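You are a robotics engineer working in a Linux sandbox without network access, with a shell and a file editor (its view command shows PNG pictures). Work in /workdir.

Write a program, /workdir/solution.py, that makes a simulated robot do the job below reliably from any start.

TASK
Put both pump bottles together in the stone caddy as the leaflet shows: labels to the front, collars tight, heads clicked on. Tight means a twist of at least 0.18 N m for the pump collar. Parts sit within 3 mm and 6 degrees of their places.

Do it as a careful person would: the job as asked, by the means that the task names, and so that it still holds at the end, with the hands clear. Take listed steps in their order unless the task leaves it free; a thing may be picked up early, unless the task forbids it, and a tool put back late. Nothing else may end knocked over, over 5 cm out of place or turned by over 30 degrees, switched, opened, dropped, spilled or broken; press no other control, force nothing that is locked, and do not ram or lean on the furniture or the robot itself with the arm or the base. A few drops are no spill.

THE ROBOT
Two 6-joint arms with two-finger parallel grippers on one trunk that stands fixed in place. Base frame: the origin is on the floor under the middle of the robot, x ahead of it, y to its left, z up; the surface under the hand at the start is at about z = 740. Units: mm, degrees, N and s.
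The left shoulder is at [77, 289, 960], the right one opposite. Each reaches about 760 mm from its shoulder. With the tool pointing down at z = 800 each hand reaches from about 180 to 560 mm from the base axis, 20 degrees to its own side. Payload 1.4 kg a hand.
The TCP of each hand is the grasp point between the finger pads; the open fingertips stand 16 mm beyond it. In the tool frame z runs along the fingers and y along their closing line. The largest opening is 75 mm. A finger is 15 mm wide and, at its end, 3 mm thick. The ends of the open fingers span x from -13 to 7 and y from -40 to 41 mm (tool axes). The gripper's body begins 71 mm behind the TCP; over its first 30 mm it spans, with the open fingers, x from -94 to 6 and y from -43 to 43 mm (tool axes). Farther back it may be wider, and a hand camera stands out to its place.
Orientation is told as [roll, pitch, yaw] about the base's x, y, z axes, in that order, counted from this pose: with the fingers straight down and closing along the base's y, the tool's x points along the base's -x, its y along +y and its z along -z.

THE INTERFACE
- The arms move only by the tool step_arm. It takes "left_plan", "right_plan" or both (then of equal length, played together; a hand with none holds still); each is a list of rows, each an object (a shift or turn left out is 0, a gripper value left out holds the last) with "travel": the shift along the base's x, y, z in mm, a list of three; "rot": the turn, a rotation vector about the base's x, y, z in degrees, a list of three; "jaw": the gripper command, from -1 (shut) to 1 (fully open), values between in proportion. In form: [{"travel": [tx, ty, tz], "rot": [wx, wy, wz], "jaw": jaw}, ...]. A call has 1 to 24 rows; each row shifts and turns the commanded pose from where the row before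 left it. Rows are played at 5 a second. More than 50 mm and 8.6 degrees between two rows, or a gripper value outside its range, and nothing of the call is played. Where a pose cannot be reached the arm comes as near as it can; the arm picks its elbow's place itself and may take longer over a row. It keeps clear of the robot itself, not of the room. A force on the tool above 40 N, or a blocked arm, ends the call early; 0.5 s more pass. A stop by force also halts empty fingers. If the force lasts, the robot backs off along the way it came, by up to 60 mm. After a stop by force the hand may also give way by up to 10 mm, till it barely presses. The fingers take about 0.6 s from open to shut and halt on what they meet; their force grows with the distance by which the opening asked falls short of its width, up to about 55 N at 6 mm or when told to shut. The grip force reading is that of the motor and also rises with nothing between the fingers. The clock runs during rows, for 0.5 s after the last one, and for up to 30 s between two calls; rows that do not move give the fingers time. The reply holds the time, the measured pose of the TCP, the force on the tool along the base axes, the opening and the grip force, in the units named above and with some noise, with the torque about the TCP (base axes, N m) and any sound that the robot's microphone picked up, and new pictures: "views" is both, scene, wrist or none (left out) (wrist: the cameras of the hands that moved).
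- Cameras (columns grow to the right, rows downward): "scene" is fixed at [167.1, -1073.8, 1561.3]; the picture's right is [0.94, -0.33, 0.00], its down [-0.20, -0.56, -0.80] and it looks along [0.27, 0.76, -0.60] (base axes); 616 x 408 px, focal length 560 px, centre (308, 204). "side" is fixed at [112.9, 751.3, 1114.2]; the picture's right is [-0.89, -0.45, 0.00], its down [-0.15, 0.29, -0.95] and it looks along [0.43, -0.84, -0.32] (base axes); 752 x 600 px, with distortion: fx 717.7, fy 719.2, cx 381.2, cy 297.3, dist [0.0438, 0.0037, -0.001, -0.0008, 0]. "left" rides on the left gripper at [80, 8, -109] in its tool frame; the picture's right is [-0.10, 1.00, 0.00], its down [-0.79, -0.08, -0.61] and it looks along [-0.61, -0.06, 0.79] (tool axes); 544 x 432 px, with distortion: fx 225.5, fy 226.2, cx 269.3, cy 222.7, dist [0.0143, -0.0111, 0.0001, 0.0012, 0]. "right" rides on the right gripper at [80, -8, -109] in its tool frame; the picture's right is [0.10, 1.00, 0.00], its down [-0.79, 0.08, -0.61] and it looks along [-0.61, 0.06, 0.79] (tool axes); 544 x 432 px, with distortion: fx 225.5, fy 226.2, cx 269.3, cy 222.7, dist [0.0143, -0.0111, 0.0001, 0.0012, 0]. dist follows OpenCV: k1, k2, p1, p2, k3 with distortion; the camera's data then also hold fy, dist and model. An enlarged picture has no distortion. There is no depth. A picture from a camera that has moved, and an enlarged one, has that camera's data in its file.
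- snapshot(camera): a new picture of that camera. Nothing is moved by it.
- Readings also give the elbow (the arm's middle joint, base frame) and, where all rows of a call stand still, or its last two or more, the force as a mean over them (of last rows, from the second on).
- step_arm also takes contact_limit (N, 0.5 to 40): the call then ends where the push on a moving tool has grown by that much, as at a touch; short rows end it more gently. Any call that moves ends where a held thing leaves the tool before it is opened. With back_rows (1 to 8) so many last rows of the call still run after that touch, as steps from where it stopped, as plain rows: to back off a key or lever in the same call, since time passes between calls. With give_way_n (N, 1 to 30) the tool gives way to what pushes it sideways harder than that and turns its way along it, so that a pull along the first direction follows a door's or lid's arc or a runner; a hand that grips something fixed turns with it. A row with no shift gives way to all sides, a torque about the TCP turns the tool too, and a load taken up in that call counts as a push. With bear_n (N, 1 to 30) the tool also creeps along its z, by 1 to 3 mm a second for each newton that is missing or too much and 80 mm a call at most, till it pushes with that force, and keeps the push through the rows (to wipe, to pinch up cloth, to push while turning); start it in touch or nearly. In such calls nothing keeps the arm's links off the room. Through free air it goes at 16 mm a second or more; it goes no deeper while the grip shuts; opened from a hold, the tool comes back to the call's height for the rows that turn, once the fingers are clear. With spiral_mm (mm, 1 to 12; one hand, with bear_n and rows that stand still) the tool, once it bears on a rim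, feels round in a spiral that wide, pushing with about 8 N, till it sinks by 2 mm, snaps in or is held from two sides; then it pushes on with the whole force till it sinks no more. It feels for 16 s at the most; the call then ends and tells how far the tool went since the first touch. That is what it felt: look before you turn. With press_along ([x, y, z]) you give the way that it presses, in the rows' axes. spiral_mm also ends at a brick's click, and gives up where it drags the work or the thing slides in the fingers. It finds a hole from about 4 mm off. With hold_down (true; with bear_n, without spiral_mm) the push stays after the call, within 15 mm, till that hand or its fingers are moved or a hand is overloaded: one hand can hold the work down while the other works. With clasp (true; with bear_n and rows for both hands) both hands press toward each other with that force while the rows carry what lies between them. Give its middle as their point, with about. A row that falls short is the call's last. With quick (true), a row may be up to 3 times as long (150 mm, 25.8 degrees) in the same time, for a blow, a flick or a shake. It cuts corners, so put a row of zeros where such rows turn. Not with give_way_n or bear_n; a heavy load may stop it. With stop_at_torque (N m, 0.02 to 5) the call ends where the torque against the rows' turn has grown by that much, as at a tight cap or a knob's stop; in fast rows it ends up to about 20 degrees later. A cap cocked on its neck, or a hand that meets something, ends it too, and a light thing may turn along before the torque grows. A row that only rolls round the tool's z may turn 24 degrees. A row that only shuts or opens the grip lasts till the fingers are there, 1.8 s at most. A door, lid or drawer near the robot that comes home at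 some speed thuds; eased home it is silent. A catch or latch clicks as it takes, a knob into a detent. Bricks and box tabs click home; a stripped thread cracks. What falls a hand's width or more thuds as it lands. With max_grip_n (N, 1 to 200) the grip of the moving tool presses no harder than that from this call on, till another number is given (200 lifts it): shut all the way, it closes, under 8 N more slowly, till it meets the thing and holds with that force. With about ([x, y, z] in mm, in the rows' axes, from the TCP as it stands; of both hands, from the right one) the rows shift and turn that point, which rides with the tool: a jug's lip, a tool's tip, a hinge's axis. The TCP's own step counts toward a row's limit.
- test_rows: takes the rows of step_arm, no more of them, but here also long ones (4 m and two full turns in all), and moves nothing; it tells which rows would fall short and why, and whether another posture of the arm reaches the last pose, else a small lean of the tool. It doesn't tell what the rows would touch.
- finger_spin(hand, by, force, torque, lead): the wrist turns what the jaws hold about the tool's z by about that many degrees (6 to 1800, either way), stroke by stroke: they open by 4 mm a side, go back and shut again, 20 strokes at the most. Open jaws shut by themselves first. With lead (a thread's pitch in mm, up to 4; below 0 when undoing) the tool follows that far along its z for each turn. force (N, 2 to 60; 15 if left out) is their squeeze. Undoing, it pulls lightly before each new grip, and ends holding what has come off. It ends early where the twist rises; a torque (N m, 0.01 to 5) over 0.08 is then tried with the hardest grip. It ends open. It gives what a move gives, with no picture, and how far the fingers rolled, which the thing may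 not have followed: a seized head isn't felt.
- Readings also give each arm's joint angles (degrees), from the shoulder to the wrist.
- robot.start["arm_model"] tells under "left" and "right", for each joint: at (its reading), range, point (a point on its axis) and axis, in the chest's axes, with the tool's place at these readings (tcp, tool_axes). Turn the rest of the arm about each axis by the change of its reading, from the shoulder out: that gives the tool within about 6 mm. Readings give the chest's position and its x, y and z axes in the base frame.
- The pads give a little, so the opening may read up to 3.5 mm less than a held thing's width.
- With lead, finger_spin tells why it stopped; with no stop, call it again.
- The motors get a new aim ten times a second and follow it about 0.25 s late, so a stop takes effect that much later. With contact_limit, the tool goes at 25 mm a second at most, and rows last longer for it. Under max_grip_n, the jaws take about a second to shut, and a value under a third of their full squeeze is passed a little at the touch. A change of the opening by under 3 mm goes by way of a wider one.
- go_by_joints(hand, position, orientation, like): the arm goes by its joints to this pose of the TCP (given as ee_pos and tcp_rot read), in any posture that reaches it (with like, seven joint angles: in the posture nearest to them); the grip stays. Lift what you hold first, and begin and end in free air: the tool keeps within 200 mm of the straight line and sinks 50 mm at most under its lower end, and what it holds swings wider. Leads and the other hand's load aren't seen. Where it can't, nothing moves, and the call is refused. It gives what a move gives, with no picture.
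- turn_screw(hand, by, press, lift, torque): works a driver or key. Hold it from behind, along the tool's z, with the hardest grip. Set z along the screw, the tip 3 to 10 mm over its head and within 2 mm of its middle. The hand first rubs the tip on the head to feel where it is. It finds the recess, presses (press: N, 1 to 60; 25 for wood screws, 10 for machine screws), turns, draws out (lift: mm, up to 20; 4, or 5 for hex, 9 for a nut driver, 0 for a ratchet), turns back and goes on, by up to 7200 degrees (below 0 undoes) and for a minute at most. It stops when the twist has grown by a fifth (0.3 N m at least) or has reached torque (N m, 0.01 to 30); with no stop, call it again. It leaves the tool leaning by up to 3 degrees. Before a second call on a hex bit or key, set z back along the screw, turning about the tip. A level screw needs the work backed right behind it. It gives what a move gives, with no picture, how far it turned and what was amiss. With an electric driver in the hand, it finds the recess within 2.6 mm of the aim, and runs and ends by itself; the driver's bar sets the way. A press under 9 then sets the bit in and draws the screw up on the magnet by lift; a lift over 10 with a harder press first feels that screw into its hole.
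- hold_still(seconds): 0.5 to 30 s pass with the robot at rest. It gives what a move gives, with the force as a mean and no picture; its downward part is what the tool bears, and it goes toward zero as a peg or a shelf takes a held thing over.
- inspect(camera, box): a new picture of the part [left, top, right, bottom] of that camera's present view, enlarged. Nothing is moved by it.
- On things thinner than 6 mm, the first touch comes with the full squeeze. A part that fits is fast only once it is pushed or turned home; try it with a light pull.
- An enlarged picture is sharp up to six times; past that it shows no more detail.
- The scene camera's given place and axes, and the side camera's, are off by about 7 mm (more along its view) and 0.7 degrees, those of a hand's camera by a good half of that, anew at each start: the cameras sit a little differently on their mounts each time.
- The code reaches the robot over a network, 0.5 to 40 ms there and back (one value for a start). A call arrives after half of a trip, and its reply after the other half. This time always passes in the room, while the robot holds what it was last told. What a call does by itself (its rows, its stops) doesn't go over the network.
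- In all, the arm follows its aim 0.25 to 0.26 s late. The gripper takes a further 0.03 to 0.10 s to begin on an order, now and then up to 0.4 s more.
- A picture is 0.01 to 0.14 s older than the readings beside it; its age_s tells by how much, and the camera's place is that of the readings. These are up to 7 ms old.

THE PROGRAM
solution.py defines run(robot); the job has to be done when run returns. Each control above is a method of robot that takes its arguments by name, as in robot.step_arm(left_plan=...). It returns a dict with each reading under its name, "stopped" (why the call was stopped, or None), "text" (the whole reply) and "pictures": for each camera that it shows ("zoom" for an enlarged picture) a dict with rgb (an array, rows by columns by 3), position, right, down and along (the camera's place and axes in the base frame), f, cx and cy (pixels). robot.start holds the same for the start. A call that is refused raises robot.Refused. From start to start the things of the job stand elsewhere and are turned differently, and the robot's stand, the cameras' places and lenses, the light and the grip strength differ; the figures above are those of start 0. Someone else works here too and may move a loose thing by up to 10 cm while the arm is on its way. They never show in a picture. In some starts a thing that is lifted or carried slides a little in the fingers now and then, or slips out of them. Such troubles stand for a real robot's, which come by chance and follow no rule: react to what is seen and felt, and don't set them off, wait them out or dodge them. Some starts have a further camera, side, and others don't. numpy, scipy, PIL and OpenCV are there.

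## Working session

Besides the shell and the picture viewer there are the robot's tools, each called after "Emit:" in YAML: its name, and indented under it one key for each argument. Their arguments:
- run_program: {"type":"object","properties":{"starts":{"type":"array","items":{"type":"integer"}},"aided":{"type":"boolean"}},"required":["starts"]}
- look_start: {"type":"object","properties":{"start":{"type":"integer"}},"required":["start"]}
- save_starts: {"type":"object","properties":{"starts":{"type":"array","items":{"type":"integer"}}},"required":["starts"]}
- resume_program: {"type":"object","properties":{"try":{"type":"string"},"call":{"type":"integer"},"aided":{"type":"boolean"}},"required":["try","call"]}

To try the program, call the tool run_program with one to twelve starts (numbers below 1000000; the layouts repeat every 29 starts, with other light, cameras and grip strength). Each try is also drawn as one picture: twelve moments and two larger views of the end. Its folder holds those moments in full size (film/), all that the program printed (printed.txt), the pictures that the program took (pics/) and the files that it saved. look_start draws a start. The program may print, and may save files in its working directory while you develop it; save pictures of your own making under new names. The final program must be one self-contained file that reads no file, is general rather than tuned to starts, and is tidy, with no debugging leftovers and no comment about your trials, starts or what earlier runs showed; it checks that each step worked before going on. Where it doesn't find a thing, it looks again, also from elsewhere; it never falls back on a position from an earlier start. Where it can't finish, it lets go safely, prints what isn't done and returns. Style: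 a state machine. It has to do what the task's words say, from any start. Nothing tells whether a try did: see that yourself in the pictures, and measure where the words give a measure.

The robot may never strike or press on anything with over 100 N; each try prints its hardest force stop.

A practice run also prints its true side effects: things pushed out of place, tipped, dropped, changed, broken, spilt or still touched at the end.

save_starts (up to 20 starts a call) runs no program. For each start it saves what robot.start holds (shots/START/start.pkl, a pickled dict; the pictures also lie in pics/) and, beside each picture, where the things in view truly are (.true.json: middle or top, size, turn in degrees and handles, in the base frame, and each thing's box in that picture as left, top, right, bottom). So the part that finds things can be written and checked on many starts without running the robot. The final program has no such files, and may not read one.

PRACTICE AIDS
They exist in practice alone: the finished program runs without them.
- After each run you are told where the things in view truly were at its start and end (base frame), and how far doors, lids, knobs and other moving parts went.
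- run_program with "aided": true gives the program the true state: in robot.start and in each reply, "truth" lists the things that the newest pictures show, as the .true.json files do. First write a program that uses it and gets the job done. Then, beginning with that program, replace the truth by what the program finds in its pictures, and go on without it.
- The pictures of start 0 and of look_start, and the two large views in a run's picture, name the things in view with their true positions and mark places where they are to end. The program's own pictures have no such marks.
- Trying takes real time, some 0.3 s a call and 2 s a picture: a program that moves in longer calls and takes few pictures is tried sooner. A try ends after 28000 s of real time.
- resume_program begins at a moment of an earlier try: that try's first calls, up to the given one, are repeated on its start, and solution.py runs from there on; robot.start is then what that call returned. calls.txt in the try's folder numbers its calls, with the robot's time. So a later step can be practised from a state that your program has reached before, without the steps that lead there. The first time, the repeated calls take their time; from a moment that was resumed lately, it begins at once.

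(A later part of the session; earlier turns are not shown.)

```bash
cd /workdir; cat src/60_find.py
```

```text
# ---------------------------------------------------------------------------- searching

WORK_AREA = np.array([[245.0, -740.0], [900.0, 450.0]])
CELLS = box(range(260, 800, 20), range(-700, 441, 20), [TABLE + 12])
LEAFLET_PLACES = box(range(560, 900, 6), range(-420, 320, 6), [TABLE])
LEAFLET_ATTITUDES = spin(Z, np.arange(-112, -67, 2.0)) @ spin(X, -30)

# The tone of each kind, and the range of its lightness against the table.
LOOKS = {
    "caddy": ("grey", -1.5, -0.25), "stand": ("warm", -2, 0.2), "amber": ("warm", -2, 0.2), "green": ("green", -2.5, 0),
    "barrel": ("grey", -0.35, 1), "spring": ("grey", -0.9, -0.1), "piston": ("blue", -2, 0.2),
    "collar": ("grey", -3, -0.7), "head": ("grey", -3, -0.7),
}
Guess = namedtuple("Guess", "value kind placed toppled")
UNSURE = -0.15  # the evidence of a pixel that tells nothing, between -1 for bare table and 1 for the right tone
OVERHANG = 24  # the pixels by which a thing may jut out of a picture


def patch(xs, ys, zs):
    """A grid of points, half a millimetre apart, on a face."""
    axes = [np.arange(low, high + 0.1, 0.5) for low, high in (xs, ys, zs)]
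    return np.stack(np.meshgrid(*axes, indexing="ij"), -1).squeeze()


# Where a thing is lettered, the normal of that face, and the turns after which its outline is the same.
Lettering = namedtuple("Lettering", "points normal turns")
LETTERING = {"caddy": Lettering(patch((-80, 80), (-41, -33), (31, 31)), UP, (0, 180)),
             **dict.fromkeys(BOTTLES, Lettering(patch((-12, 12), (-25, -25), (46, 71)), (0, -1, 0), (0, 90, 180, 270)))}


def all_fronts(thing):
    return list(LETTERING[thing.kind].turns) if thing.kind in LETTERING else [0]


class Finder:
    """Finds things by their colour against the table, and tells them apart by their outline.

    Unseen is, for each cell of the table, the chance that a thing there has been overlooked.
    """

    def __init__(self, eyes):
        self.eyes, self.rig, self.scene, self.belief = eyes, eyes.rig, eyes.scene, eyes.belief
        self.leaflet = self.scene.enlist("leaflet")
        self.leaflet_votes = np.zeros((len(LEAFLET_ATTITUDES), len(LEAFLET_PLACES)))
        self.unseen = np.ones(len(CELLS))

    def likeliest(self, lost):
        """Where to look next: a free cell that is little seen, near the other things or where one was lost."""
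        def nearness(things):
            return np.max([np.exp(-(norm((CELLS - thing.middle)[:, :2], axis=1) / 170) ** 4) for thing in things], 0)

        across, behind, _ = apply(inv(self.leaflet.pose), CELLS).T
        free = self.scene.distances(np.c_[CELLS, np.full(len(CELLS), 10)], self.scene.obstacles()) > 0
        odds = nearness(self.scene.known()) + (4 * nearness(lost) if lost else 0)
        odds *= self.unseen * free * ((behind < 0) | (abs(across) > 230))
        neighbours = norm(CELLS[:, None] - CELLS, axis=2) < 45
        best = np.argmax(odds * (neighbours @ odds))
        self.unseen[neighbours[best]] /= 2
        return CELLS[best]

    def scan(self, wide):
        """Checks the known things in a wide picture, and looks closely at whatever else is on the table.

        Pale and black patches are also taken by themselves, as at the table's edge they run into the grey floor.
        """
        camera = wide.camera
        ground = wide.on_level(np.indices(wide.smooth.shape[:2]).T.swapaxes(0, 1)[..., ::-1], TABLE + 10)
        scales = wide.f / apply(inv(camera.pose), ground)[..., 2].clip(40)
        area = ((ground[..., :2] > WORK_AREA[0]) & (ground[..., :2] < WORK_AREA[1])).all(-1)
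        table = area & ~self.cover(wide, self.scene.known())
        if table.sum() < 2000:
            return
        cells = wide.project(CELLS)
        self.unseen *= 1 - wide.showing(table * np.minimum(scales, 0.8)).sample(cells[None])[0] * wide.holds(cells, 15)
        tones, light = wide.tones(table)
        coloured = np.any(list(tones.values()), axis=0)
        tones["grey"] |= ~coloured & (morph(light, cv2.MORPH_BLACKHAT, 20 * np.median(scales[table])) > 0.2)
        for tone in ("warm", "green", "blue"):
            rim = morph(tones[tone], cv2.MORPH_DILATE, 7) & tones["grey"]
            tones[tone], tones["grey"] = tones[tone] | rim, tones["grey"] & ~rim
        bare = area & ~morph(coloured | tones["grey"], cv2.MORPH_DILATE, 3) & (light > -0.5)
        masks = [*tones.items(), ("grey", tones["grey"] & (light > -0.6)), ("grey", tones["grey"] & (light < -1.3))]
        unchecked = [thing for thing in self.scene.known(*LOOKS) if thing.parent is None]
        for _ in range(30):
            for thing in [thing for thing in unchecked if self.eyes.doubt(camera, thing) < 5]:
                unchecked.remove(thing)
                self.check(wide, tones, thing)
            cover = self.cover(wide, [thing for thing in self.scene.known() if thing not in unchecked])
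            blobs = [(size, tone, blob) for tone, mask in masks
                     for size, blob in self.blobs(mask & area, bare, cover, scales)]
            if not blobs:
                break
            _, tone, blob = max(blobs, key=lambda each: each[0])
            blob = blob if tone == "grey" else self.completed(wide, blob, tones[tone])
            picture = self.rig.picture(camera, ground[blob], 18)
            guesses = self.guesses(picture, wide, tone, blob, bare & table, cover & ~blob)[:2] if picture else []
            if not any(self.adopt(picture, guess, unchecked) or self.find_propped(camera, guess) for guess in guesses):
                area &= ~blob
        for thing in unchecked:
            if self.eyes.doubt(camera, thing) < thing.shape.radius / 5:
                self.check(wide, tones, thing)
        self.scene.weed()
        self.scene.anchor()

    def completed(self, wide, blob, mask):
        """The patch with as much more of the mask as joins it in front of the leaflet or the caddy."""
        backdrop = wide.silhouette(self.leaflet.shape, self.leaflet.pose, 12)
        for caddy in self.scene.known("caddy"):
            backdrop |= wide.silhouette(caddy.shape, caddy.pose, 6)
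        backdrop &= ~self.cover(wide, self.scene.known("stand", "piston", *BOTTLES))
        labels = cv2.connectedComponents((blob | (mask & backdrop)).astype(np.uint8))[1]
        return labels == labels[blob][0]

    def cover(self, picture, things):
        """The part of the picture that the arms and these things fill."""
        mask = np.zeros(picture.smooth.shape[:2], np.uint8)
        for thing in things:
            mask |= picture.silhouette(thing.shape, thing.pose, 4 + 3 * thing.shape.rough)
        for arm in self.scene.arms:
            own = picture.camera is arm.camera
            for shape, placed in arm.outlines():
                mask |= picture.silhouette(shape, placed, 3 if own else 15)
            for *centre, radius in [] if own else place_balls(inv(picture.camera.pose), arm.balls(arm.joints, arm.gap)):
                if centre[2] > 60:
                    cv2.circle(mask, picture.pixels(np.array(centre)).astype(int).tolist(),
                               int((radius + 10) * picture.f / centre[2]), 1, -1)
        return mask > 0

    @staticmethod
    def blobs(mask, table, cover, scales):
        """The patches of the mask that have the bulk of a thing and table around them, with their area."""
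        _, labels = cv2.connectedComponents(morph(mask & ~cover, cv2.MORPH_CLOSE, 3).astype(np.uint8))
        sizes = np.bincount(labels.ravel(), (scales ** -2.0).ravel())
        thick = cv2.distanceTransform((labels > 0).astype(np.uint8), cv2.DIST_L2, 3) > np.maximum(4.5 * scales, 1.5)
        for label in np.unique(labels[thick]):
            blob = labels == label
            around = morph(blob, cv2.MORPH_DILATE, 9) & ~morph(blob, cv2.MORPH_DILATE, 5)
            shown = around & ~cover
            if sizes[label] < 45000 and (shown & table).sum() > 0.15 * around.sum() + 0.35 * shown.sum():
                yield sizes[label], blob

    def guesses(self, picture, wide, tone, blob, bare, cover):
        """What the patch may be and how it would lie, the best guess first."""
        middle = np.argwhere(blob).mean(0)[::-1]
        scale = picture.scale_at(wide.on_level(middle, TABLE + 20))
        factor = min(1.0, 1 / scale)
        small = picture.reduced(factor)
        near, bare, cover = (small.adopt(wide, mask) for mask in (blob, bare, cover))
        if not bare.any():
            return []
        tones, light = small.tones(bare)
        unsure = cover | np.any([mask for name, mask in tones.items() if name != tone], axis=0)
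        found, level = [], self.scene.level_under(wide.on_level(middle, TABLE + 55))
        for kind, (own_tone, darkest, lightest) in LOOKS.items():
            shape = SHAPES[kind]
            if own_tone != tone:
                continue
            mask = picture.coils(scale).reduced(factor).smooth > 0.5 if kind == "spring" else tones[tone]
            mask = morph(mask, cv2.MORPH_CLOSE, 4)
            evidence = np.where(unsure | (mask & ~morph(near, cv2.MORPH_DILATE, 16)), UNSURE, 2.0 * mask - 1)
            options = []
            for down in RESTS[kind] if self.scene.lost(kind) else RESTS[kind][:1]:
                toppled = down is not RESTS[kind][0]
                for turn in range(0, 360, 10):
                    attitude = spin(Z, turn) @ pose(swing(down, -UP))
                    placed = resting(kind, attitude, np.zeros(2), level if toppled else TABLE)
                    value, placed = self.match(small, evidence, shape, placed, wide, middle)
                    options.append(Guess(value * (0.97 if toppled else 1), kind, placed, toppled))
            best = max(options, key=lambda guess: guess.value)
            inside = small.silhouette(shape, best.placed)
            shown = inside & ~unsure
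            filled = best.value > 0.4 * inside.sum() and mask[shown].sum() > 0.65 * shown.sum()
            if filled and darkest < np.median(light[shown]) < lightest:
                found.append(best)
        return sorted(found, key=lambda guess: -guess.value)

    @staticmethod
    def match(picture, evidence, shape, placed, wide, pixel):
        """Slides a shape at its height, from the ray through a pixel of the wide picture, to the most evidence."""
        height = apply(placed, shape.middle)[2]
        middle = wide.on_level(pixel, height)
        inside = picture.silhouette(shape, shift(*middle[:2]) @ placed)
        outside = morph(inside, cv2.MORPH_DILATE, 7)
        left, top, width, high = cv2.boundingRect(outside.astype(np.uint8))
        if not width:
            return 0.0, shift(*middle[:2]) @ placed
        template = (1.5 * inside - 0.5 * outside)[top:top + high, left:left + width]
        padded = np.pad(evidence.astype(np.float32), OVERHANG, constant_values=UNSURE)
        _, value, _, corner = cv2.minMaxLoc(cv2.matchTemplate(padded, template.astype(np.float32), cv2.TM_CCORR))
        pixel = picture.project(middle) + corner - (left, top) - OVERHANG
        return value, shift(*picture.on_level(pixel, height)[:2]) @ placed

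    def rough_fit(self, picture, kind, placed, ignore):
        """The fit of a kind of thing from a pose that is right across the view, but less so along it and in turn."""
        camera, middle = picture.camera, apply(placed, SHAPES[kind].middle)
        carry = carried(inv(shift(*middle)) @ placed)
        slack = math.sqrt(np.trace(self.belief.spread(None, camera)[3:, 3:]) + ROCKING.get(kind, 0) ** 2)
        spread = carry @ variances((2, 2, 2, slack, slack, 5)) @ carry.T
        along = carry[:, :3] @ (middle - camera.pose[:3, 3]) * (0.01 + 0.015 * slack)
        return Fit(picture, SHAPES[kind], inv(camera.pose) @ placed, spread + np.outer(along, along),
                   self.scene.occlusion(camera, kind, middle, ignore)).best()

    def adopt(self, picture, guess, unchecked):
        """Takes a guess for true if its edges bear it out: as a known thing seen anew, a lost one, or a new one.

        A known thing keeps its attitude if its outline fits about so.
        """
        camera, shape = picture.camera, SHAPES[guess.kind]
        middle = apply(guess.placed, shape.middle)
        fit = self.rough_fit(picture, guess.kind, guess.placed, unchecked)
        if fit.match < 0.65 or fit.share < 0.45:
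            return False
        twins = [thing for thing in unchecked if thing.kind == guess.kind
                 and norm(thing.middle - middle) < 10 + 4 * self.eyes.doubt(camera, thing)]
        surplus = sum(thing.trust == FULL_TRUST for thing in self.scene.known(guess.kind)) >= KIT[guess.kind]
        if (twins or surplus or guess.toppled) and fit.match < shape.clear:
            return False
        thing = min(twins or self.scene.lost(guess.kind) or [self.scene.enlist(guess.kind)],
                    key=lambda each: norm(each.middle - middle))
        kept = twins and self.rough_fit(picture, guess.kind, shift(*(middle - thing.middle)) @ thing.pose, unchecked)
        if twins:
            unchecked.remove(thing)
        if kept and kept.match > fit.match - 0.15 and norm(kept.step[3:]) < 14:
            fit = kept
        else:
            turn = rotvec(guess.placed @ screw(fit.step) @ inv(guess.placed))[2]
            thing.lay(shift(*middle) @ spin(Z, turn) @ shift(*-middle) @ guess.placed, 40, 8)
            thing.trust, thing.fronts = 0, all_fronts(thing)
        placed = fit.placed @ screw(fit.step)
        self.belief.expect(camera, thing, placed, (1.5, 1.5, 0.03 * norm(placed[:3, 3]), 90, 90, 90),
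                           pose(swing(UP, inv(placed)[:3, 3] - shape.middle), shape.middle))
        thing.trust = min(thing.trust + 1, FULL_TRUST)
        if self.eyes.sight(picture, thing):
            self.read_front(picture, thing)
        if fit.match < shape.clear:
            thing.stir(0.08 * shape.radius, 7)
        return True

    def find_propped(self, camera, guess):
        """Seeks a long thing that is lost in all attitudes near that of the guess, as it may lean on something."""
        lost = self.scene.lost(guess.kind)
        if not (lost and guess.kind in self.scene.missing() and guess.kind in BOTTLES + ("barrel", "piston")):
            return False
        thing, middle = lost[0], apply(guess.placed, lost[0].shape.middle)
        picture = self.rig.picture(camera, apply(guess.placed, thing.shape.points), 25)

        def match(turn):
            thing.put(None, pose(rot(turn), middle) @ shift(*-middle) @ guess.placed, np.full(6, 10))
            fit = self.eyes.probe(picture, thing)
            return fit.match * (fit.share > 0.5)

        if picture and match(max(box(*[(-25, 0, 25)] * 3), key=match)) > 0.82 and self.eyes.sight(picture, thing):
            thing.trust, thing.fronts = 1, all_fronts(thing)
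        return thing.trust > 0

    def check(self, wide, tones, thing):
        """Looks closely at a thing unless it is well known and its colour still shows where it should."""
        shown = wide.silhouette(thing.shape, thing.pose) & ~self.cover(wide, set(self.scene.known()) - {thing})
        if shown.sum() < 25:
            return
        if thing.trust >= FULL_TRUST and thing.is_read and tones[LOOKS[thing.kind][0]][shown].mean() > 0.5:
            return
        picture = self.eyes.close_up(wide.camera, [thing], 0.4)
        seen = picture and self.eyes.sight(picture, thing)
        if seen:
            thing.trust = min(thing.trust + 1, FULL_TRUST)
            self.read_front(picture, thing)
        elif seen is False:
            thing.trust -= 1 if tones[LOOKS[thing.kind][0]][shown].mean() > 0.15 else FULL_TRUST

    def read_front(self, picture, thing):
        """Narrows down which side of the thing is lettered, and turns its frame to match."""
        for turn in list(thing.fronts):
            if thing.is_read:
                break
            lettered = self.is_lettered(picture, thing, turn)
            if lettered:
                thing.fronts = [turn]
            elif lettered is False:
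                thing.fronts.remove(turn)
        if thing.is_read:
            thing.turn_frame(thing.fronts.pop())
            thing.fronts = [0]

    def is_misread(self, cameras, bottle):
        """Whether new pictures show a label on another side of the bottle, or its front blank."""
        pictures = filter(None, (self.eyes.close_up(camera, [bottle]) for camera in cameras))
        seen = {(turn == 0, self.is_lettered(picture, bottle, turn))
                for picture in pictures for turn in LETTERING[bottle.kind].turns}
        return (True, True) not in seen and ((True, False) in seen or (False, True) in seen)

    def is_lettered(self, picture, thing, turn):
        """True if the side at this turn shows pale strokes, False if it shows bare tinted glass, else None."""
        lettering = LETTERING[thing.kind]
        placed = inv(picture.camera.pose) @ thing.pose @ spin(Z, turn)
        local = apply(placed, lettering.points)
        pixels, few = picture.pixels(local), local[::8, ::8].reshape(-1, 3)
        hidden = self.scene.occlusion(picture.camera, thing.kind, thing.middle, [thing])
        if angle(-few.mean(0), placed[:3, :3] @ lettering.normal) > 75 or picture.scale_at(thing.middle) < 1.2 \
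                or not picture.holds(pixels).all() or hidden(few).mean() > 0.1:
            return None
        logs = np.log(picture.sample(pixels) + BLACK_LEVEL)
        tint = np.ptp(logs, axis=2)
        strokes = ((morph(logs.min(2), cv2.MORPH_TOPHAT, 11) > 0.15) & (tint < 0.7)).mean()
        if strokes < 0.03 and np.median(tint) > 0.25 and thing.kind in BOTTLES:
            return False
        return True if strokes > 0.16 else None

    def place_leaflet(self, wide):
        """Votes for the places where the leaflet's outline would have edges on it and print within."""
        steps = np.linspace(0.03, 0.97, 16)
        sides = [(np.c_[420 * steps - 210, 0 * steps, 0 * steps + z], (0, 0, way)) for z, way in ((9, -1), (307, 1))]
        sides += [(np.c_[0 * steps + 210 * way, 0 * steps, 307 * steps], (way, 0, 0)) for way in (-1, 1)]
        inner, outer = (np.vstack([points + step * np.array(way) for points, way in sides]) for step in (-7, 7))
        face = box(range(-180, 181, 45), [0], range(40, 281, 40))
        light = np.log(wide.smooth[..., 2] + BLACK_LEVEL)
        printed = cv2.blur((morph(light, cv2.MORPH_BLACKHAT, 7) > 0.15).astype(np.float32), (15, 15))
        shown = 1 - self.cover(wide, self.scene.known(*LOOKS)).astype(np.float32)
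        layers = wide.showing(cv2.merge([morph(light, cv2.MORPH_CLOSE, 3), np.minimum(10 * printed, 1), shown]))
        for attitude, votes in zip(LEAFLET_ATTITUDES, self.leaflet_votes):
            pixels = [wide.project(LEAFLET_PLACES[:, None] + apply(attitude, each)) for each in (inner, outer, face)]
            within, without, sheet = (layers.sample(each) * wide.holds(each)[..., None] for each in pixels)
            step = (within - without)[..., 0]
            edges = np.clip(np.maximum(step, -0.3 * step) / 0.15, 0, 1) * within[..., 2] * without[..., 2]
            votes += (edges.mean(1) * (sheet[..., 1] * sheet[..., 2]).mean(1)) ** 2
        turn, place = np.unravel_index(self.leaflet_votes.argmax(), self.leaflet_votes.shape)
        self.leaflet.local, self.leaflet.trust = shift(*LEAFLET_PLACES[place]) @ LEAFLET_ATTITUDES[turn], FULL_TRUST
```

```bash
cd /workdir; sed -n 1,300p src/70_job.py
```

```text
# ---------------------------------------------------------------------------- the job

STAND_WEIGHT, STAND_PACE = 5.0, 0.3
THREAD_PITCH, THREAD_TURN, TIGHT_HEIGHT, TIGHT_TORQUE = 2.0, 1100.0, 96.0, 0.3
HOME_PUSH = 15.0
SURVEY_POSTURES = np.array([(-22.0, -25, 100, 84, 0, 0), (-12, 5, 70, 82, 0, 0)])
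PATIENCE, SEARCHES = 40, 10


class Job:
    """The state machine. Each state is a method that returns the next one; a setback leads to recover.

    The stacks hold what is in place in each pocket, from the bottle up, and side names the one that is worked on.
    Fast are the collars found tight and the heads found clicked on and facing front. Patience runs out over the
    attempts since the last step forward.
    """

    def __init__(self, robot):
        self.robot, self.scene = robot, Scene(robot.start)
        self.rig = Rig(robot, self.scene)
        self.eyes = Eyes(self.rig, self.scene)
        self.finder, self.planner = Finder(self.eyes), Planner(self.scene)
        self.stacks, self.fast, self.clicked = {side: [] for side in BOTTLES}, set(), set()
        self.views = list(itertools.product(self.scene.arms, SURVEY_POSTURES))
        self.arm, self.side, self.move, self.part = self.scene.arms[0], BOTTLES[0], None, None
        self.patience, self.searches, self.sought = PATIENCE, 0, None

    def run(self):
        state = self.begin
        while state:
            try:
                state = state()
            except (Setback, self.robot.Refused) as setback:
                print(f"Setback in {state.__name__}: {setback}.")
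                self.patience -= 1
                self.planner.unrest += 0.5
                state = self.recover if self.patience > 0 else self.finish

    # ---- helpers

    @property
    def stack(self):
        return self.stacks[self.side]

    @property
    def socket(self):
        return self.stack[0] if self.stack else self.scene.pockets[self.side]

    @property
    def front(self):
        """The heading in the socket that counts as the front: midway between those of the bottle and the caddy."""
        return -heading(self.socket.local[:3, X]) / 2

    @property
    def cameras(self):
        return [self.arm.camera] + self.scene.fixed_cameras

    def awaited(self, side):
        """The kind of part that comes next on this side."""
        return (side, *PUMP_PARTS, None)[len(self.stacks[side])]

    def host(self, thing):
        """What the part goes into or onto."""
        return [self.scene.pockets[self.side].parent, *self.stack][FITTINGS[thing.kind].host]

    def height(self, thing):
        return (inv(self.socket.pose) @ thing.pose)[2, 3]

    def askew(self, head):
        return abs(heading(head.local[:3, X]) - self.front)

    def advance(self):
        self.patience, self.planner.unrest = PATIENCE, 0.0

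    def go(self, arm, joints, gap=None):
        self.arm = arm
        pace = 1.0 if not arm.held else STAND_PACE if arm.held.kind == "stand" else 0.7
        self.rig.drive(arm, self.planner.route(arm, joints, gap or arm.gap), pace, gap)

    def travel(self, arm, joints, gap=None):
        """Takes the other arm out of the way, and this one to the posture."""
        other = self.scene.other(arm)
        if abs(other.joints - other.rest).max() > 3:
            self.go(other, other.rest)
        self.go(arm, joints, gap)

    def lift(self):
        """Straight up, and with a part in the hand so far that it is out of any bottle below."""
        thing = self.arm.held
        height = SKIM + 5 if thing and thing.kind == "stand" else HOVER
        for pocket in self.scene.pockets.values() if thing and thing.kind in FITTINGS else ():
            x, y, z = apply(inv(pocket.pose) @ self.arm.tool.pose, PAD)
            if math.hypot(x, y) < 40:
                height = max(HOVER / 2, FITTINGS[thing.kind].clear + self.move.hold.height + 18 - z)
        self.rig.rise(self.arm, height)

    def release(self):
        """Lets go, and takes the fingers off the thing."""
        arm, hold = self.arm, self.move.hold
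        self.rig.open(arm, hold.width + 0.85 * hold.room)
        self.part, arm.held = arm.held, None
        self.part.attach(None)
        self.rig.rise(arm, HOVER + 30 * (self.part.kind == "collar"))

    def sees(self, thing):
        """Whether the hand's camera sees the thing in its place; if it cannot tell, it looks from nearby."""
        arm, posture = self.arm, self.arm.joints
        seen = self.eyes.seek(arm, thing)
        if seen is None:
            self.go(arm, self.planner.peek(arm, thing.middle))
            seen = self.eyes.seek(arm, thing)
            if seen:
                self.go(arm, posture)
        return seen

    def lose(self, thing, reason):
        """Forgets a thing that is not where it should be."""
        for arm in self.scene.arms:
            arm.held = None if arm.held is thing else arm.held
        for stack in self.stacks.values():
            stack[:] = [part for part in stack if part is not thing]
        thing.attach(None)
        thing.trust, self.finder.unseen[:] = 0, 1
        return Setback(f"the {thing.kind} {reason}")

    # ---- looking round

    def begin(self):
        """Clears the view of the fixed cameras, and finds what they show."""
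        for arm in self.scene.arms:
            self.eyes.find_fingers(arm, Picture(arm.camera, self.robot.start["pictures"][arm.name]))
            self.rig.drive(arm, [arm.rest])
        pictures = [self.rig.picture(camera) for camera in self.scene.fixed_cameras]
        for picture in pictures:
            self.finder.place_leaflet(picture)
        for picture in pictures:
            self.finder.scan(picture)
        return self.survey

    def survey(self):
        """Looks down at one more part of the table."""
        arm, posture = self.views.pop(0)
        self.travel(arm, posture * (SIDE[arm.name], 1, 1, 1, 1, 1))
        picture = self.rig.picture(arm.camera)
        self.finder.scan(picture)
        self.finder.place_leaflet(picture)
        return self.take_stock

    def take_stock(self):
        """Goes on looking till the whole kit is found, or what is missing has been sought for long enough."""
        if self.views:
            return self.survey
        self.patience -= 1
        if self.patience <= 0:
            return self.finish
        if self.scene.missing() != self.sought:
            self.sought, self.searches = self.scene.missing(), 0
        if (self.sought and self.searches < SEARCHES) or "caddy" in self.sought or self.scene.unread():
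            return self.search
        if not self.planner.table:
            places = np.array([thing.middle[:2] for thing in self.scene.known(*LOOKS) if thing.trust > 1])
            self.planner.table = places.min(0) - (0, 60), places.max(0)
        return self.choose

    def search(self):
        """Looks from a new place: at a face that may be lettered, or for a thing that is missing."""
        self.searches += 1
        if self.searches % 5 == 4:
            return self.peer
        unread = next(iter(self.scene.unread()), None)
        if unread:
            lettering, placed = LETTERING[unread.kind], unread.pose @ spin(Z, self.planner.random.choice(unread.fronts))
            target, normal = apply(placed, lettering.points.mean((0, 1))), placed[:3, :3] @ lettering.normal
        else:
            target, normal = self.finder.likeliest(self.scene.lost(*self.sought)), UP
        self.travel(*self.planner.viewpoint(target, normal), FULL_GAP)
        self.finder.scan(self.rig.picture(self.arm.camera))
        return self.take_stock

    def peer(self):
        """Looks whether a missing part has got into a place that awaits it.

        A spring cannot be seen there; one that was lost right over it counts as inside till the piston tells.
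        """
        for side in BOTTLES:
            self.side, kind = side, self.awaited(side)
            over = any(norm((thing.middle - self.socket.pose[:3, 3])[:2]) < 20 for thing in self.scene.lost(kind))
            if kind in self.sought and (kind != "spring" or (over and self.searches > 5)):
                self.part = self.scene.enlist(kind)
                self.part.local = self.socket.pose
                self.look_at_socket(kind)
                if self.is_in_socket(self.part):
                    self.part.trust = FULL_TRUST
                    return self.confirm
                self.part.attach(None)
        return self.take_stock

    def look_at_socket(self, kind):
        target = apply(self.socket.pose, [0, 0, FITTINGS[kind].release + BLOCKS[kind][-1].top])
        self.travel(*self.planner.viewpoint(target), FULL_GAP)

    # ---- deciding

    def choose(self):
        """Makes fast what is in place, fetches what the bottles would be in the way of, then takes the next part."""
        for side, stack in self.stacks.items():
            if stack and stack[-1].kind in ("collar", "head") and stack[-1] not in self.fast:
                self.side, top = side, stack[-1]
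                return self.tighten if top.kind == "collar" else self.start(cheapest(
                    self.planner.fitting(top, picks, self.socket.pose) for picks in self.planner.all_picks(top)))
        level = min(map(len, self.stacks.values()))
        sides = sorted((side for side in BOTTLES if len(self.stacks[side]) == level),
                       key=lambda side: -self.scene.pockets[side].pose[0, 3])
        self.side, done = sides[0], level > len(PUMP_PARTS)
        move = cheapest(self.planner.plan(thing, self.socket.pose, thing.kind == self.awaited(self.side))
                        for thing in self.scene.loose(*PUMP_PARTS)
                        if level <= PUMP_PARTS.index(thing.kind) + 1 and self.planner.is_awkward(thing))
        home = self.scene.stand_goal()
        if not move and home is not None and (done or self.patience == PATIENCE - 1):
            move = self.planner.homeward(self.scene.best("stand"), home, done)
        if move or done:
            return self.start(move) if move else self.review
        options = [(np.inf, self.side, None)]
        for side in sides:
            self.side = side
            moves = [self.planner.plan(thing, self.socket.pose, True) for thing in self.scene.loose(self.awaited(side))]
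            options += [(move.cost + FULL_TRUST - move.thing.trust, side, move) for move in moves if move]
            if any(cost < EASY for cost, _, _ in options):
                break
        _, self.side, move = min(options, key=lambda option: option[0])
        return self.start(move)

    def start(self, move):
        self.move = move
        return self.approach if move else self.search

    # ---- taking and putting

    def approach(self):
        """Takes the open fingers round the thing, looking at it on the way down."""
        _, arm, thing, hold, grip, _, _ = self.move
        planned = thing.middle
        self.travel(arm, arm.joints_for(aloft(thing.pose @ grip, HOVER)), hold.width + hold.room)
        thing.stir(1.5, 1.5)
        if not self.sees(thing):
            raise self.lose(thing, "is not where it was")
        if norm(thing.middle - planned) > 12:
            return self.take_stock
        self.rig.glide(arm, aloft(thing.pose @ grip, HOVER - 12))
        if hold != HOLDS[thing.kind][0] or thing.kind == "stand":
            self.eyes.look(arm.camera, thing)
            self.rig.settle(arm, aloft(thing.pose @ grip, HOVER / 2))
        self.rig.glide(arm, aloft(thing.pose @ grip, 3))
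        thing.stir(0.5, 0.5)
        if self.eyes.look(arm.camera, thing)[0] is False:
            raise self.lose(thing, "is not between the fingers")
        self.rig.settle(arm, thing.pose @ grip, tries=2)
        return self.grasp

    def grasp(self):
        _, arm, thing, hold, _, _, _ = self.move
        self.rig.grip(arm, hold.force)
        if not (arm.gap > 3 if hold.rough else -4.5 < arm.gap - hold.width < 2.5):
            self.rig.open(arm, hold.width + hold.room)
            thing.stir(4, 6)
            raise Setback(f"the fingers did not close on the {thing.kind}")
        if thing.kind == "stand":
            self.rig.load(arm, STAND_WEIGHT, thing.middle)
        arm.held, thing.trust = thing, FULL_TRUST
        self.scene.anchor()
        thing.attach(arm.tool)
        axis = thing.local[:3, Z]
        thing.local = pose(swing(axis, axis * (1, hold.rough, 1)), PAD) @ shift(*-PAD) @ thing.local
        thing.loosen((0.7, 1.5, 0.7, 2, 3, 2), arm.tool.pose @ shift(*PAD))
        thing.loosen((0, 0, 0, 0, 0, 3.5))
        if thing in self.stack:
            self.eyes.find_held(arm)
            return self.press
        self.lift()
        self.eyes.find_held(arm)
        return self.carry

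    def carry(self):
        """Takes the part over its goal; if it sits otherwise in the fingers than planned, the plan is made anew."""
        _, arm, thing, hold, grip, goal, final = self.move
        gripped = shift(z=hold.height)
        if goal is None or norm(unscrew(inv(gripped) @ grip @ thing.local @ gripped)) > 7:
            self.patience -= 1
            move = self.planner.replan(self.move, self.socket.pose)
            if not move or self.patience <= 0:
                raise Setback(f"there is no place for the {thing.kind} in this grip")
            self.move = move
            return self.carry
        low_way = self.planner.skim(arm, thing, grip, goal) if thing.kind == "stand" else None
        if low_way is None:
            self.travel(arm, arm.joints_for(aloft(goal @ grip, FITTINGS[thing.kind].clear + 18 if final else HOVER)))
        else:
            self.rig.drive(arm, low_way, STAND_PACE)
        before = thing.local
        if not self.eyes.find_held(arm) and final:
```

```bash
cd /workdir; sed -n 300,570p src/70_job.py
```

```text
        if not self.eyes.find_held(arm) and final:
            self.move = self.move._replace(goal=None, final=False)
            return self.carry
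        if norm(rotvec(inv(before) @ thing.local)) > 5:
            return self.carry
        return self.insert if final else self.set_down

    def set_down(self):
        _, arm, thing, _, _, goal, _ = self.move
        self.rig.settle(arm, aloft(goal @ inv(thing.local), 7), tries=2)
        thing.loosen((1, 0.2, 1, 0.3, 2, 0.3), arm.tool.pose @ shift(*PAD))
        self.eyes.look(arm.camera, thing)
        self.rig.glide(arm, shift(z=-0.8) @ goal @ inv(thing.local), 0.1, touching=True)
        if thing.kind == "stand":
            self.rig.load(arm, -STAND_WEIGHT, thing.middle)
        self.release()
        thing.lay(resting(thing.kind, thing.settled()[1], thing.middle), 3, 4)
        if not self.sees(thing):
            raise self.lose(thing, "did not stay where it was put")
        return self.take_stock

    # ---- fitting

    def over_socket(self, height, offset=(0, 0), sway=0.0):
        """The tool pose that holds the part at this height, in line with the mouth of its host till it is in."""
        thing = self.arm.held
        host, back = self.host(thing), inv(self.socket.pose)
        mouth = apply(back @ host.pose, [0, 0, host.blocks[-1].top])[:2] * (host.kind != "caddy")
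        mouth *= np.clip((height - FITTINGS[thing.kind].gate + 16) / 8, 0, 1)
        turn = self.front if thing.kind in FACING else heading((back @ self.move.goal)[:3, X])
        return self.socket.pose @ shift(*(mouth + offset), height) @ spin(Z, turn + sway) @ inv(thing.local)

    def line_up(self, height, cameras):
        """Sees the part and its host in the same pictures, and holds the one over the other."""
        arm, thing = self.arm, self.arm.held
        host = self.host(thing)
        others = [part for part in self.stack[:2] if part is not host]
        self.rig.glide(arm, self.over_socket(height + 3))
        thing.loosen((0.5, 0.1, 0.5, 0.3, 1, 0.3), arm.tool.pose @ shift(*PAD))
        verdicts = [self.eyes.look(camera, host, thing, *others[1:], also=others[:1]) for camera in cameras]
        for part, seen in zip((host, thing), zip(*verdicts)):
            if verdict(seen) is False:
                part.unsettle((0.8, 0.8, 0.6, 0.3, 0.3, 0.3))
                raise Setback(f"the {part.kind} is not seen where it should be")
        self.rig.settle(arm, self.over_socket(height))

    def circle_down(self, top, bottom, snags):
        """Lowers the part, circling so that it finds its way in; it ends in the middle.

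        After snags it goes more slowly and in wider circles, and a bottle is turned to and fro as well.
        """
        kind, count = self.arm.held.kind, 24 if snags else 12
        turns = np.arange(1, count + 1) * 2 * math.pi / 4.4
        offsets = (0.5 + 0.6 * snags) * np.c_[np.cos(turns), np.sin(turns)] * (turns < turns[-1])[:, None]
        sways = min(3 * snags, 7) * (kind in BOTTLES) * np.sin(np.linspace(0, 4 * math.pi, count + 1)[1:])
        tools = [self.over_socket(*step) for step in zip(np.linspace(top, bottom, count + 1)[1:], offsets, sways)]
        self.rig.trace(self.arm, tools, 2.5 * (kind == "head"))

    def insert(self):
        """Lowers the part bit by bit; where it sits on a rim it is lifted, lined up again and circled more widely."""
        thing, caddy = self.arm.held, self.scene.pockets[self.side].parent
        fitting = FITTINGS[thing.kind]
        caddy.stir(1, 0.5)
        self.line_up(fitting.clear + 12, self.cameras[:1])
        height, snags = fitting.gate + 3, 0
        self.line_up(height, self.cameras)
        for _ in range(12):
            lower = max(height - (7.5 if snags else 9), fitting.release)
            last = lower == fitting.release
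            self.circle_down(height, lower, snags)
            caddy.stir(snags, snags / 2)
            if self.height(thing) < lower + 3 + last * min(snags, 2) and (thing.kind != "head" or self.click()):
                if last:
                    self.release()
                    return self.confirm
                height, snags = lower, 0
            elif snags < 4:
                height, snags = fitting.gate + 3 if thing.kind == "head" else self.height(thing) + 2.5, snags + 1
                thing.loosen((0.5, 0.2, 0.5, 1.5, 2.5, 1.5), self.arm.tool.pose @ shift(*PAD))
                thing.loosen((0, 0, 0, 0, 0, 3))
                self.line_up(height, self.cameras[::-1])
            else:
                break
        raise Setback(f"the {thing.kind} does not go in")

    def click(self):
        """Pushes the held head straight down its stem, harder and harder, and home; True if it is heard to snap on."""
        arm, head = self.arm, self.arm.held
        self.rig.glide(arm, self.over_socket(self.height(head)), 0.3, touching=True)
        for force in range(4, 30, 3):
            snapped = head in self.clicked or self.rig.snapped
            self.rig.push(arm, arm.joints_for(self.over_socket(self.height(head))), -max(force, HOME_PUSH * snapped),
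                          head.pose[:3, 3])
            if snapped:
                break
        self.rig.drive(arm, [arm.joints_for(self.over_socket(self.height(head)))], 0.2, touching=True)
        if self.rig.snapped:
            self.clicked.add(head)
        return head in self.clicked

    def press(self):
        """Turns a head that is on its stem to the front, and clicks it on if it is not yet."""
        self.click()
        self.release()
        return self.confirm

    def is_in_socket(self, thing, heights=None):
        """Measures how the part sits; False if it is not seen. A spring in its place is hidden by the barrel."""
        fitting = FITTINGS[thing.kind]
        heights = heights or [*np.arange(fitting.seat, fitting.gate + 4, 4)] + [SUNK_HEIGHT] * (thing.kind == "piston")
        seen = self.eyes.gauge(self.cameras, thing, self.socket, heights, self.stack[:1] or [self.host(thing)])
        return bool(seen) or (thing.kind == "spring" and self.height(thing) < fitting.seat + 1)

    def is_seated(self, thing):
        return (abs(self.height(thing) - FITTINGS[thing.kind].seat) < (8 if thing.kind == "head" else 4)
                and angle(thing.pose[:3, Z], self.socket.pose[:3, Z]) < 6)

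    def confirm(self):
        """Sees whether the part has come to rest in its place; if it seems not, looks again from elsewhere."""
        thing = self.part
        if not (self.is_in_socket(thing) and self.is_seated(thing)):
            thing.attach(None)
            self.look_at_socket(thing.kind)
            if not self.is_in_socket(thing):
                raise self.lose(thing, "is not seen in its place")
        if thing not in self.stack:
            if not self.is_seated(thing):
                thing.attach(None)
                if thing.kind == "piston" and self.height(thing) < SUNK_HEIGHT + 5:
                    raise self.lose(self.stack[-1], "is not under its piston")
                raise Setback(f"the {thing.kind} does not sit right")
            if thing.kind in BOTTLES and self.finder.is_misread(self.cameras, thing):
                thing.attach(None)
                thing.fronts = all_fronts(thing)
                raise Setback(f"the label of the {thing.kind} bottle is not at the front")
            self.stack.append(thing)
            self.advance()
        proud = self.height(thing) - FITTINGS[thing.kind].seat
        if thing.kind == "head" and self.askew(thing) < 3 and proud < (2.8 if thing in self.clicked else 1.2):
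            self.fast.add(thing)
        return self.take_stock

    def twist(self, arc, at, degrees, torque, pace):
        """Turns the collar stroke by stroke along the arc of grips, from the one that the open hand is at.

        Returns the grip that the hand ends at, how far the collar turned, and whether the torque stopped it.
        """
        arm, hold, turned = self.arm, HOLDS["collar"][0], 0.0
        step = rotvec(arc[1] @ inv(arc[0]))[2]
        while True:
            falls = [shift(z=TIGHT_HEIGHT + 2.5 + THREAD_PITCH * step * index / 360) for index in range(len(arc))]
            postures = arm.joints_for(self.socket.pose @ falls @ arc)
            self.rig.drive(arm, postures[at::-1])
            self.rig.settle(arm, arm.tool_at(postures[0]), tries=2)
            self.rig.grip(arm, hold.force)
            if abs(arm.gap - hold.width) > 3:
                raise Setback("the fingers did not close on the collar")
            last = min(len(arc), 1 + math.ceil((degrees - turned) / abs(step)))
            stopped = self.rig.drive(arm, postures[1:last], pace, touching=True, stop_at_torque=torque)
            at = norm(postures - arm.joints, axis=1).argmin()
            turned += abs(step) * (at if stopped else last - 1)
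            self.rig.open(arm, hold.width + hold.room)
            if stopped or turned >= degrees - 1:
                return at, turned, "torque" in str(stopped)

    def tighten(self):
        """Screws the collar down till it holds the torque twice over; one that binds too high is undone again."""
        collar, hold = self.stack[-1], HOLDS["collar"][0]
        arm, arc, entries = self.planner.stroke(collar, self.socket.pose @ shift(z=TIGHT_HEIGHT + 2.5))

        def around(index, above):
            return self.socket.pose @ shift(z=TIGHT_HEIGHT + 2.5 + above) @ arc[index]

        self.travel(arm, arm.joints_for(around(entries[0], 70)), hold.width + hold.room)
        self.scene.pockets[self.side].parent.stir(1, 0.5)
        for above in (35, 0):
            if not verdict(self.eyes.look(arm.camera, self.socket, collar)):
                raise Setback("the collar is not seen where it should be")
            self.rig.glide(arm, around(entries[0], above))
        self.eyes.look(arm.camera, collar)
        at, turned, tight = entries[0], 0.0, False
        for _ in range(4):
            if not tight and turned < 1.4 * THREAD_TURN:
                at, more, stopped = self.twist(arc, at, 1.5 * THREAD_TURN - turned, TIGHT_TORQUE, 0.8)
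                at, last, tight = self.twist(arc, at, 24, TIGHT_TORQUE + 0.05, 0.2) if stopped else (at, 0, False)
                turned += more + last
        high = self.is_in_socket(collar, [TIGHT_HEIGHT, TIGHT_HEIGHT + 4]) and self.height(collar) > TIGHT_HEIGHT + 1.8
        if tight and high:
            at = len(arc) - 1 - self.twist(arc[::-1], len(arc) - 1 - at, turned + 120, 2 * TIGHT_TORQUE, 0.6)[0]
        way_out = entries[abs(entries - at).argmin()]
        way_back = np.linspace(at, way_out, 1 + abs(at - way_out)).round().astype(int)
        self.rig.drive(arm, arm.joints_for(around(way_back, 0)))
        self.rig.rise(arm, 70)
        if high or not tight:
            raise Setback("the collar did not come down tight")
        self.fast.add(collar)
        self.advance()
        return self.take_stock

    # ---- ending

    def recover(self):
        """Gets the hand clear, and takes stock of what it holds and of what lies where.

        An empty arm that is in free air and near one of its limits is not taken any nearer to it.
        """
        arm, caddy = self.arm, self.scene.best("caddy")
        self.rig.relax(arm)
        self.rig.play(arm, [{}])
        if arm.held and arm.gap < EMPTY_GAP:
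            self.lose(arm.held, "left the hand")
        if not arm.held and arm.squeezing:
            self.rig.open(arm, arm.gap + 12)
        if arm.held or arm.leeway(arm.joints) > 4 or self.planner.room(arm) < 15:
            self.lift()
        if caddy:
            caddy.stir(3, 1.5)
            if verdict([self.eyes.look(camera, caddy)[0] for camera in self.cameras]) is False:
                caddy.stir(12, 5)
                caddy.trust *= bool(verdict([self.eyes.look(camera, caddy)[0] for camera in self.cameras]))
        for camera in self.cameras[::-1]:
            self.finder.scan(self.rig.picture(camera))
        if not arm.held:
            return self.take_stock
        ready = self.eyes.find_held(arm) and self.scene.best("caddy") and not self.scene.unread()
        self.move = self.move._replace(goal=None, final=self.move.final and ready and self.planner.unrest < 1.5)
        return self.carry

    def review(self):
        """A last look at both bottles, with the hands out of the way."""
        self.travel(self.arm, self.arm.rest, FULL_GAP)
        for side, (bottle, *_, head) in self.stacks.items():
            self.side = side
            head.unsettle((0.3, 0.3, 1, 0, 0, 2))
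            seen = verdict([self.eyes.look(camera, head, bottle)[0] for camera in self.scene.fixed_cameras])
            if seen and self.askew(head) > 4.2:
                self.fast.remove(head)
                return self.take_stock
        return self.finish

    def finish(self):
        """Puts down what is held, takes the hands away, and tells what is not done."""
        for arm in (self.arm, self.scene.other(self.arm)):
            with contextlib.suppress(Setback, self.robot.Refused):
                if arm.held:
                    self.let_go(arm)
            with contextlib.suppress(Setback, self.robot.Refused):
                self.go(arm, arm.rest)
        undone = [f"the {kind} is not in place on the {side} side" for side, stack in self.stacks.items()
                  for kind in ("bottle", *PUMP_PARTS)[len(stack):]]
        undone += [f"the {part.kind} of the {side} bottle is not fast" for side, stack in self.stacks.items()
                   for part in stack if part.kind in ("collar", "head") and part not in self.fast]
        if self.scene.stand_goal() is not None:
            undone.append("the stand is not back in its place")
        print("Not done: " + "; ".join(undone) + "." if undone else "Both pump bottles are put together.")

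    def let_go(self, arm):
        """Lowers the held thing, over a free place if one can be reached, till it touches down."""
        with contextlib.suppress(Setback):
            move = self.planner.replan(self.move._replace(goal=None, final=False), None)
            if move:
                self.travel(arm, arm.joints_for(aloft(move.goal @ move.grip, HOVER)))
        clearance = apply(arm.held.pose, arm.held.shape.points)[:, 2].min() - TABLE
        self.rig.glide(arm, shift(z=-clearance) @ arm.tool.pose, touching=True, contact_limit=20)
        self.release()


def run(robot):
    Job(robot).run()
```

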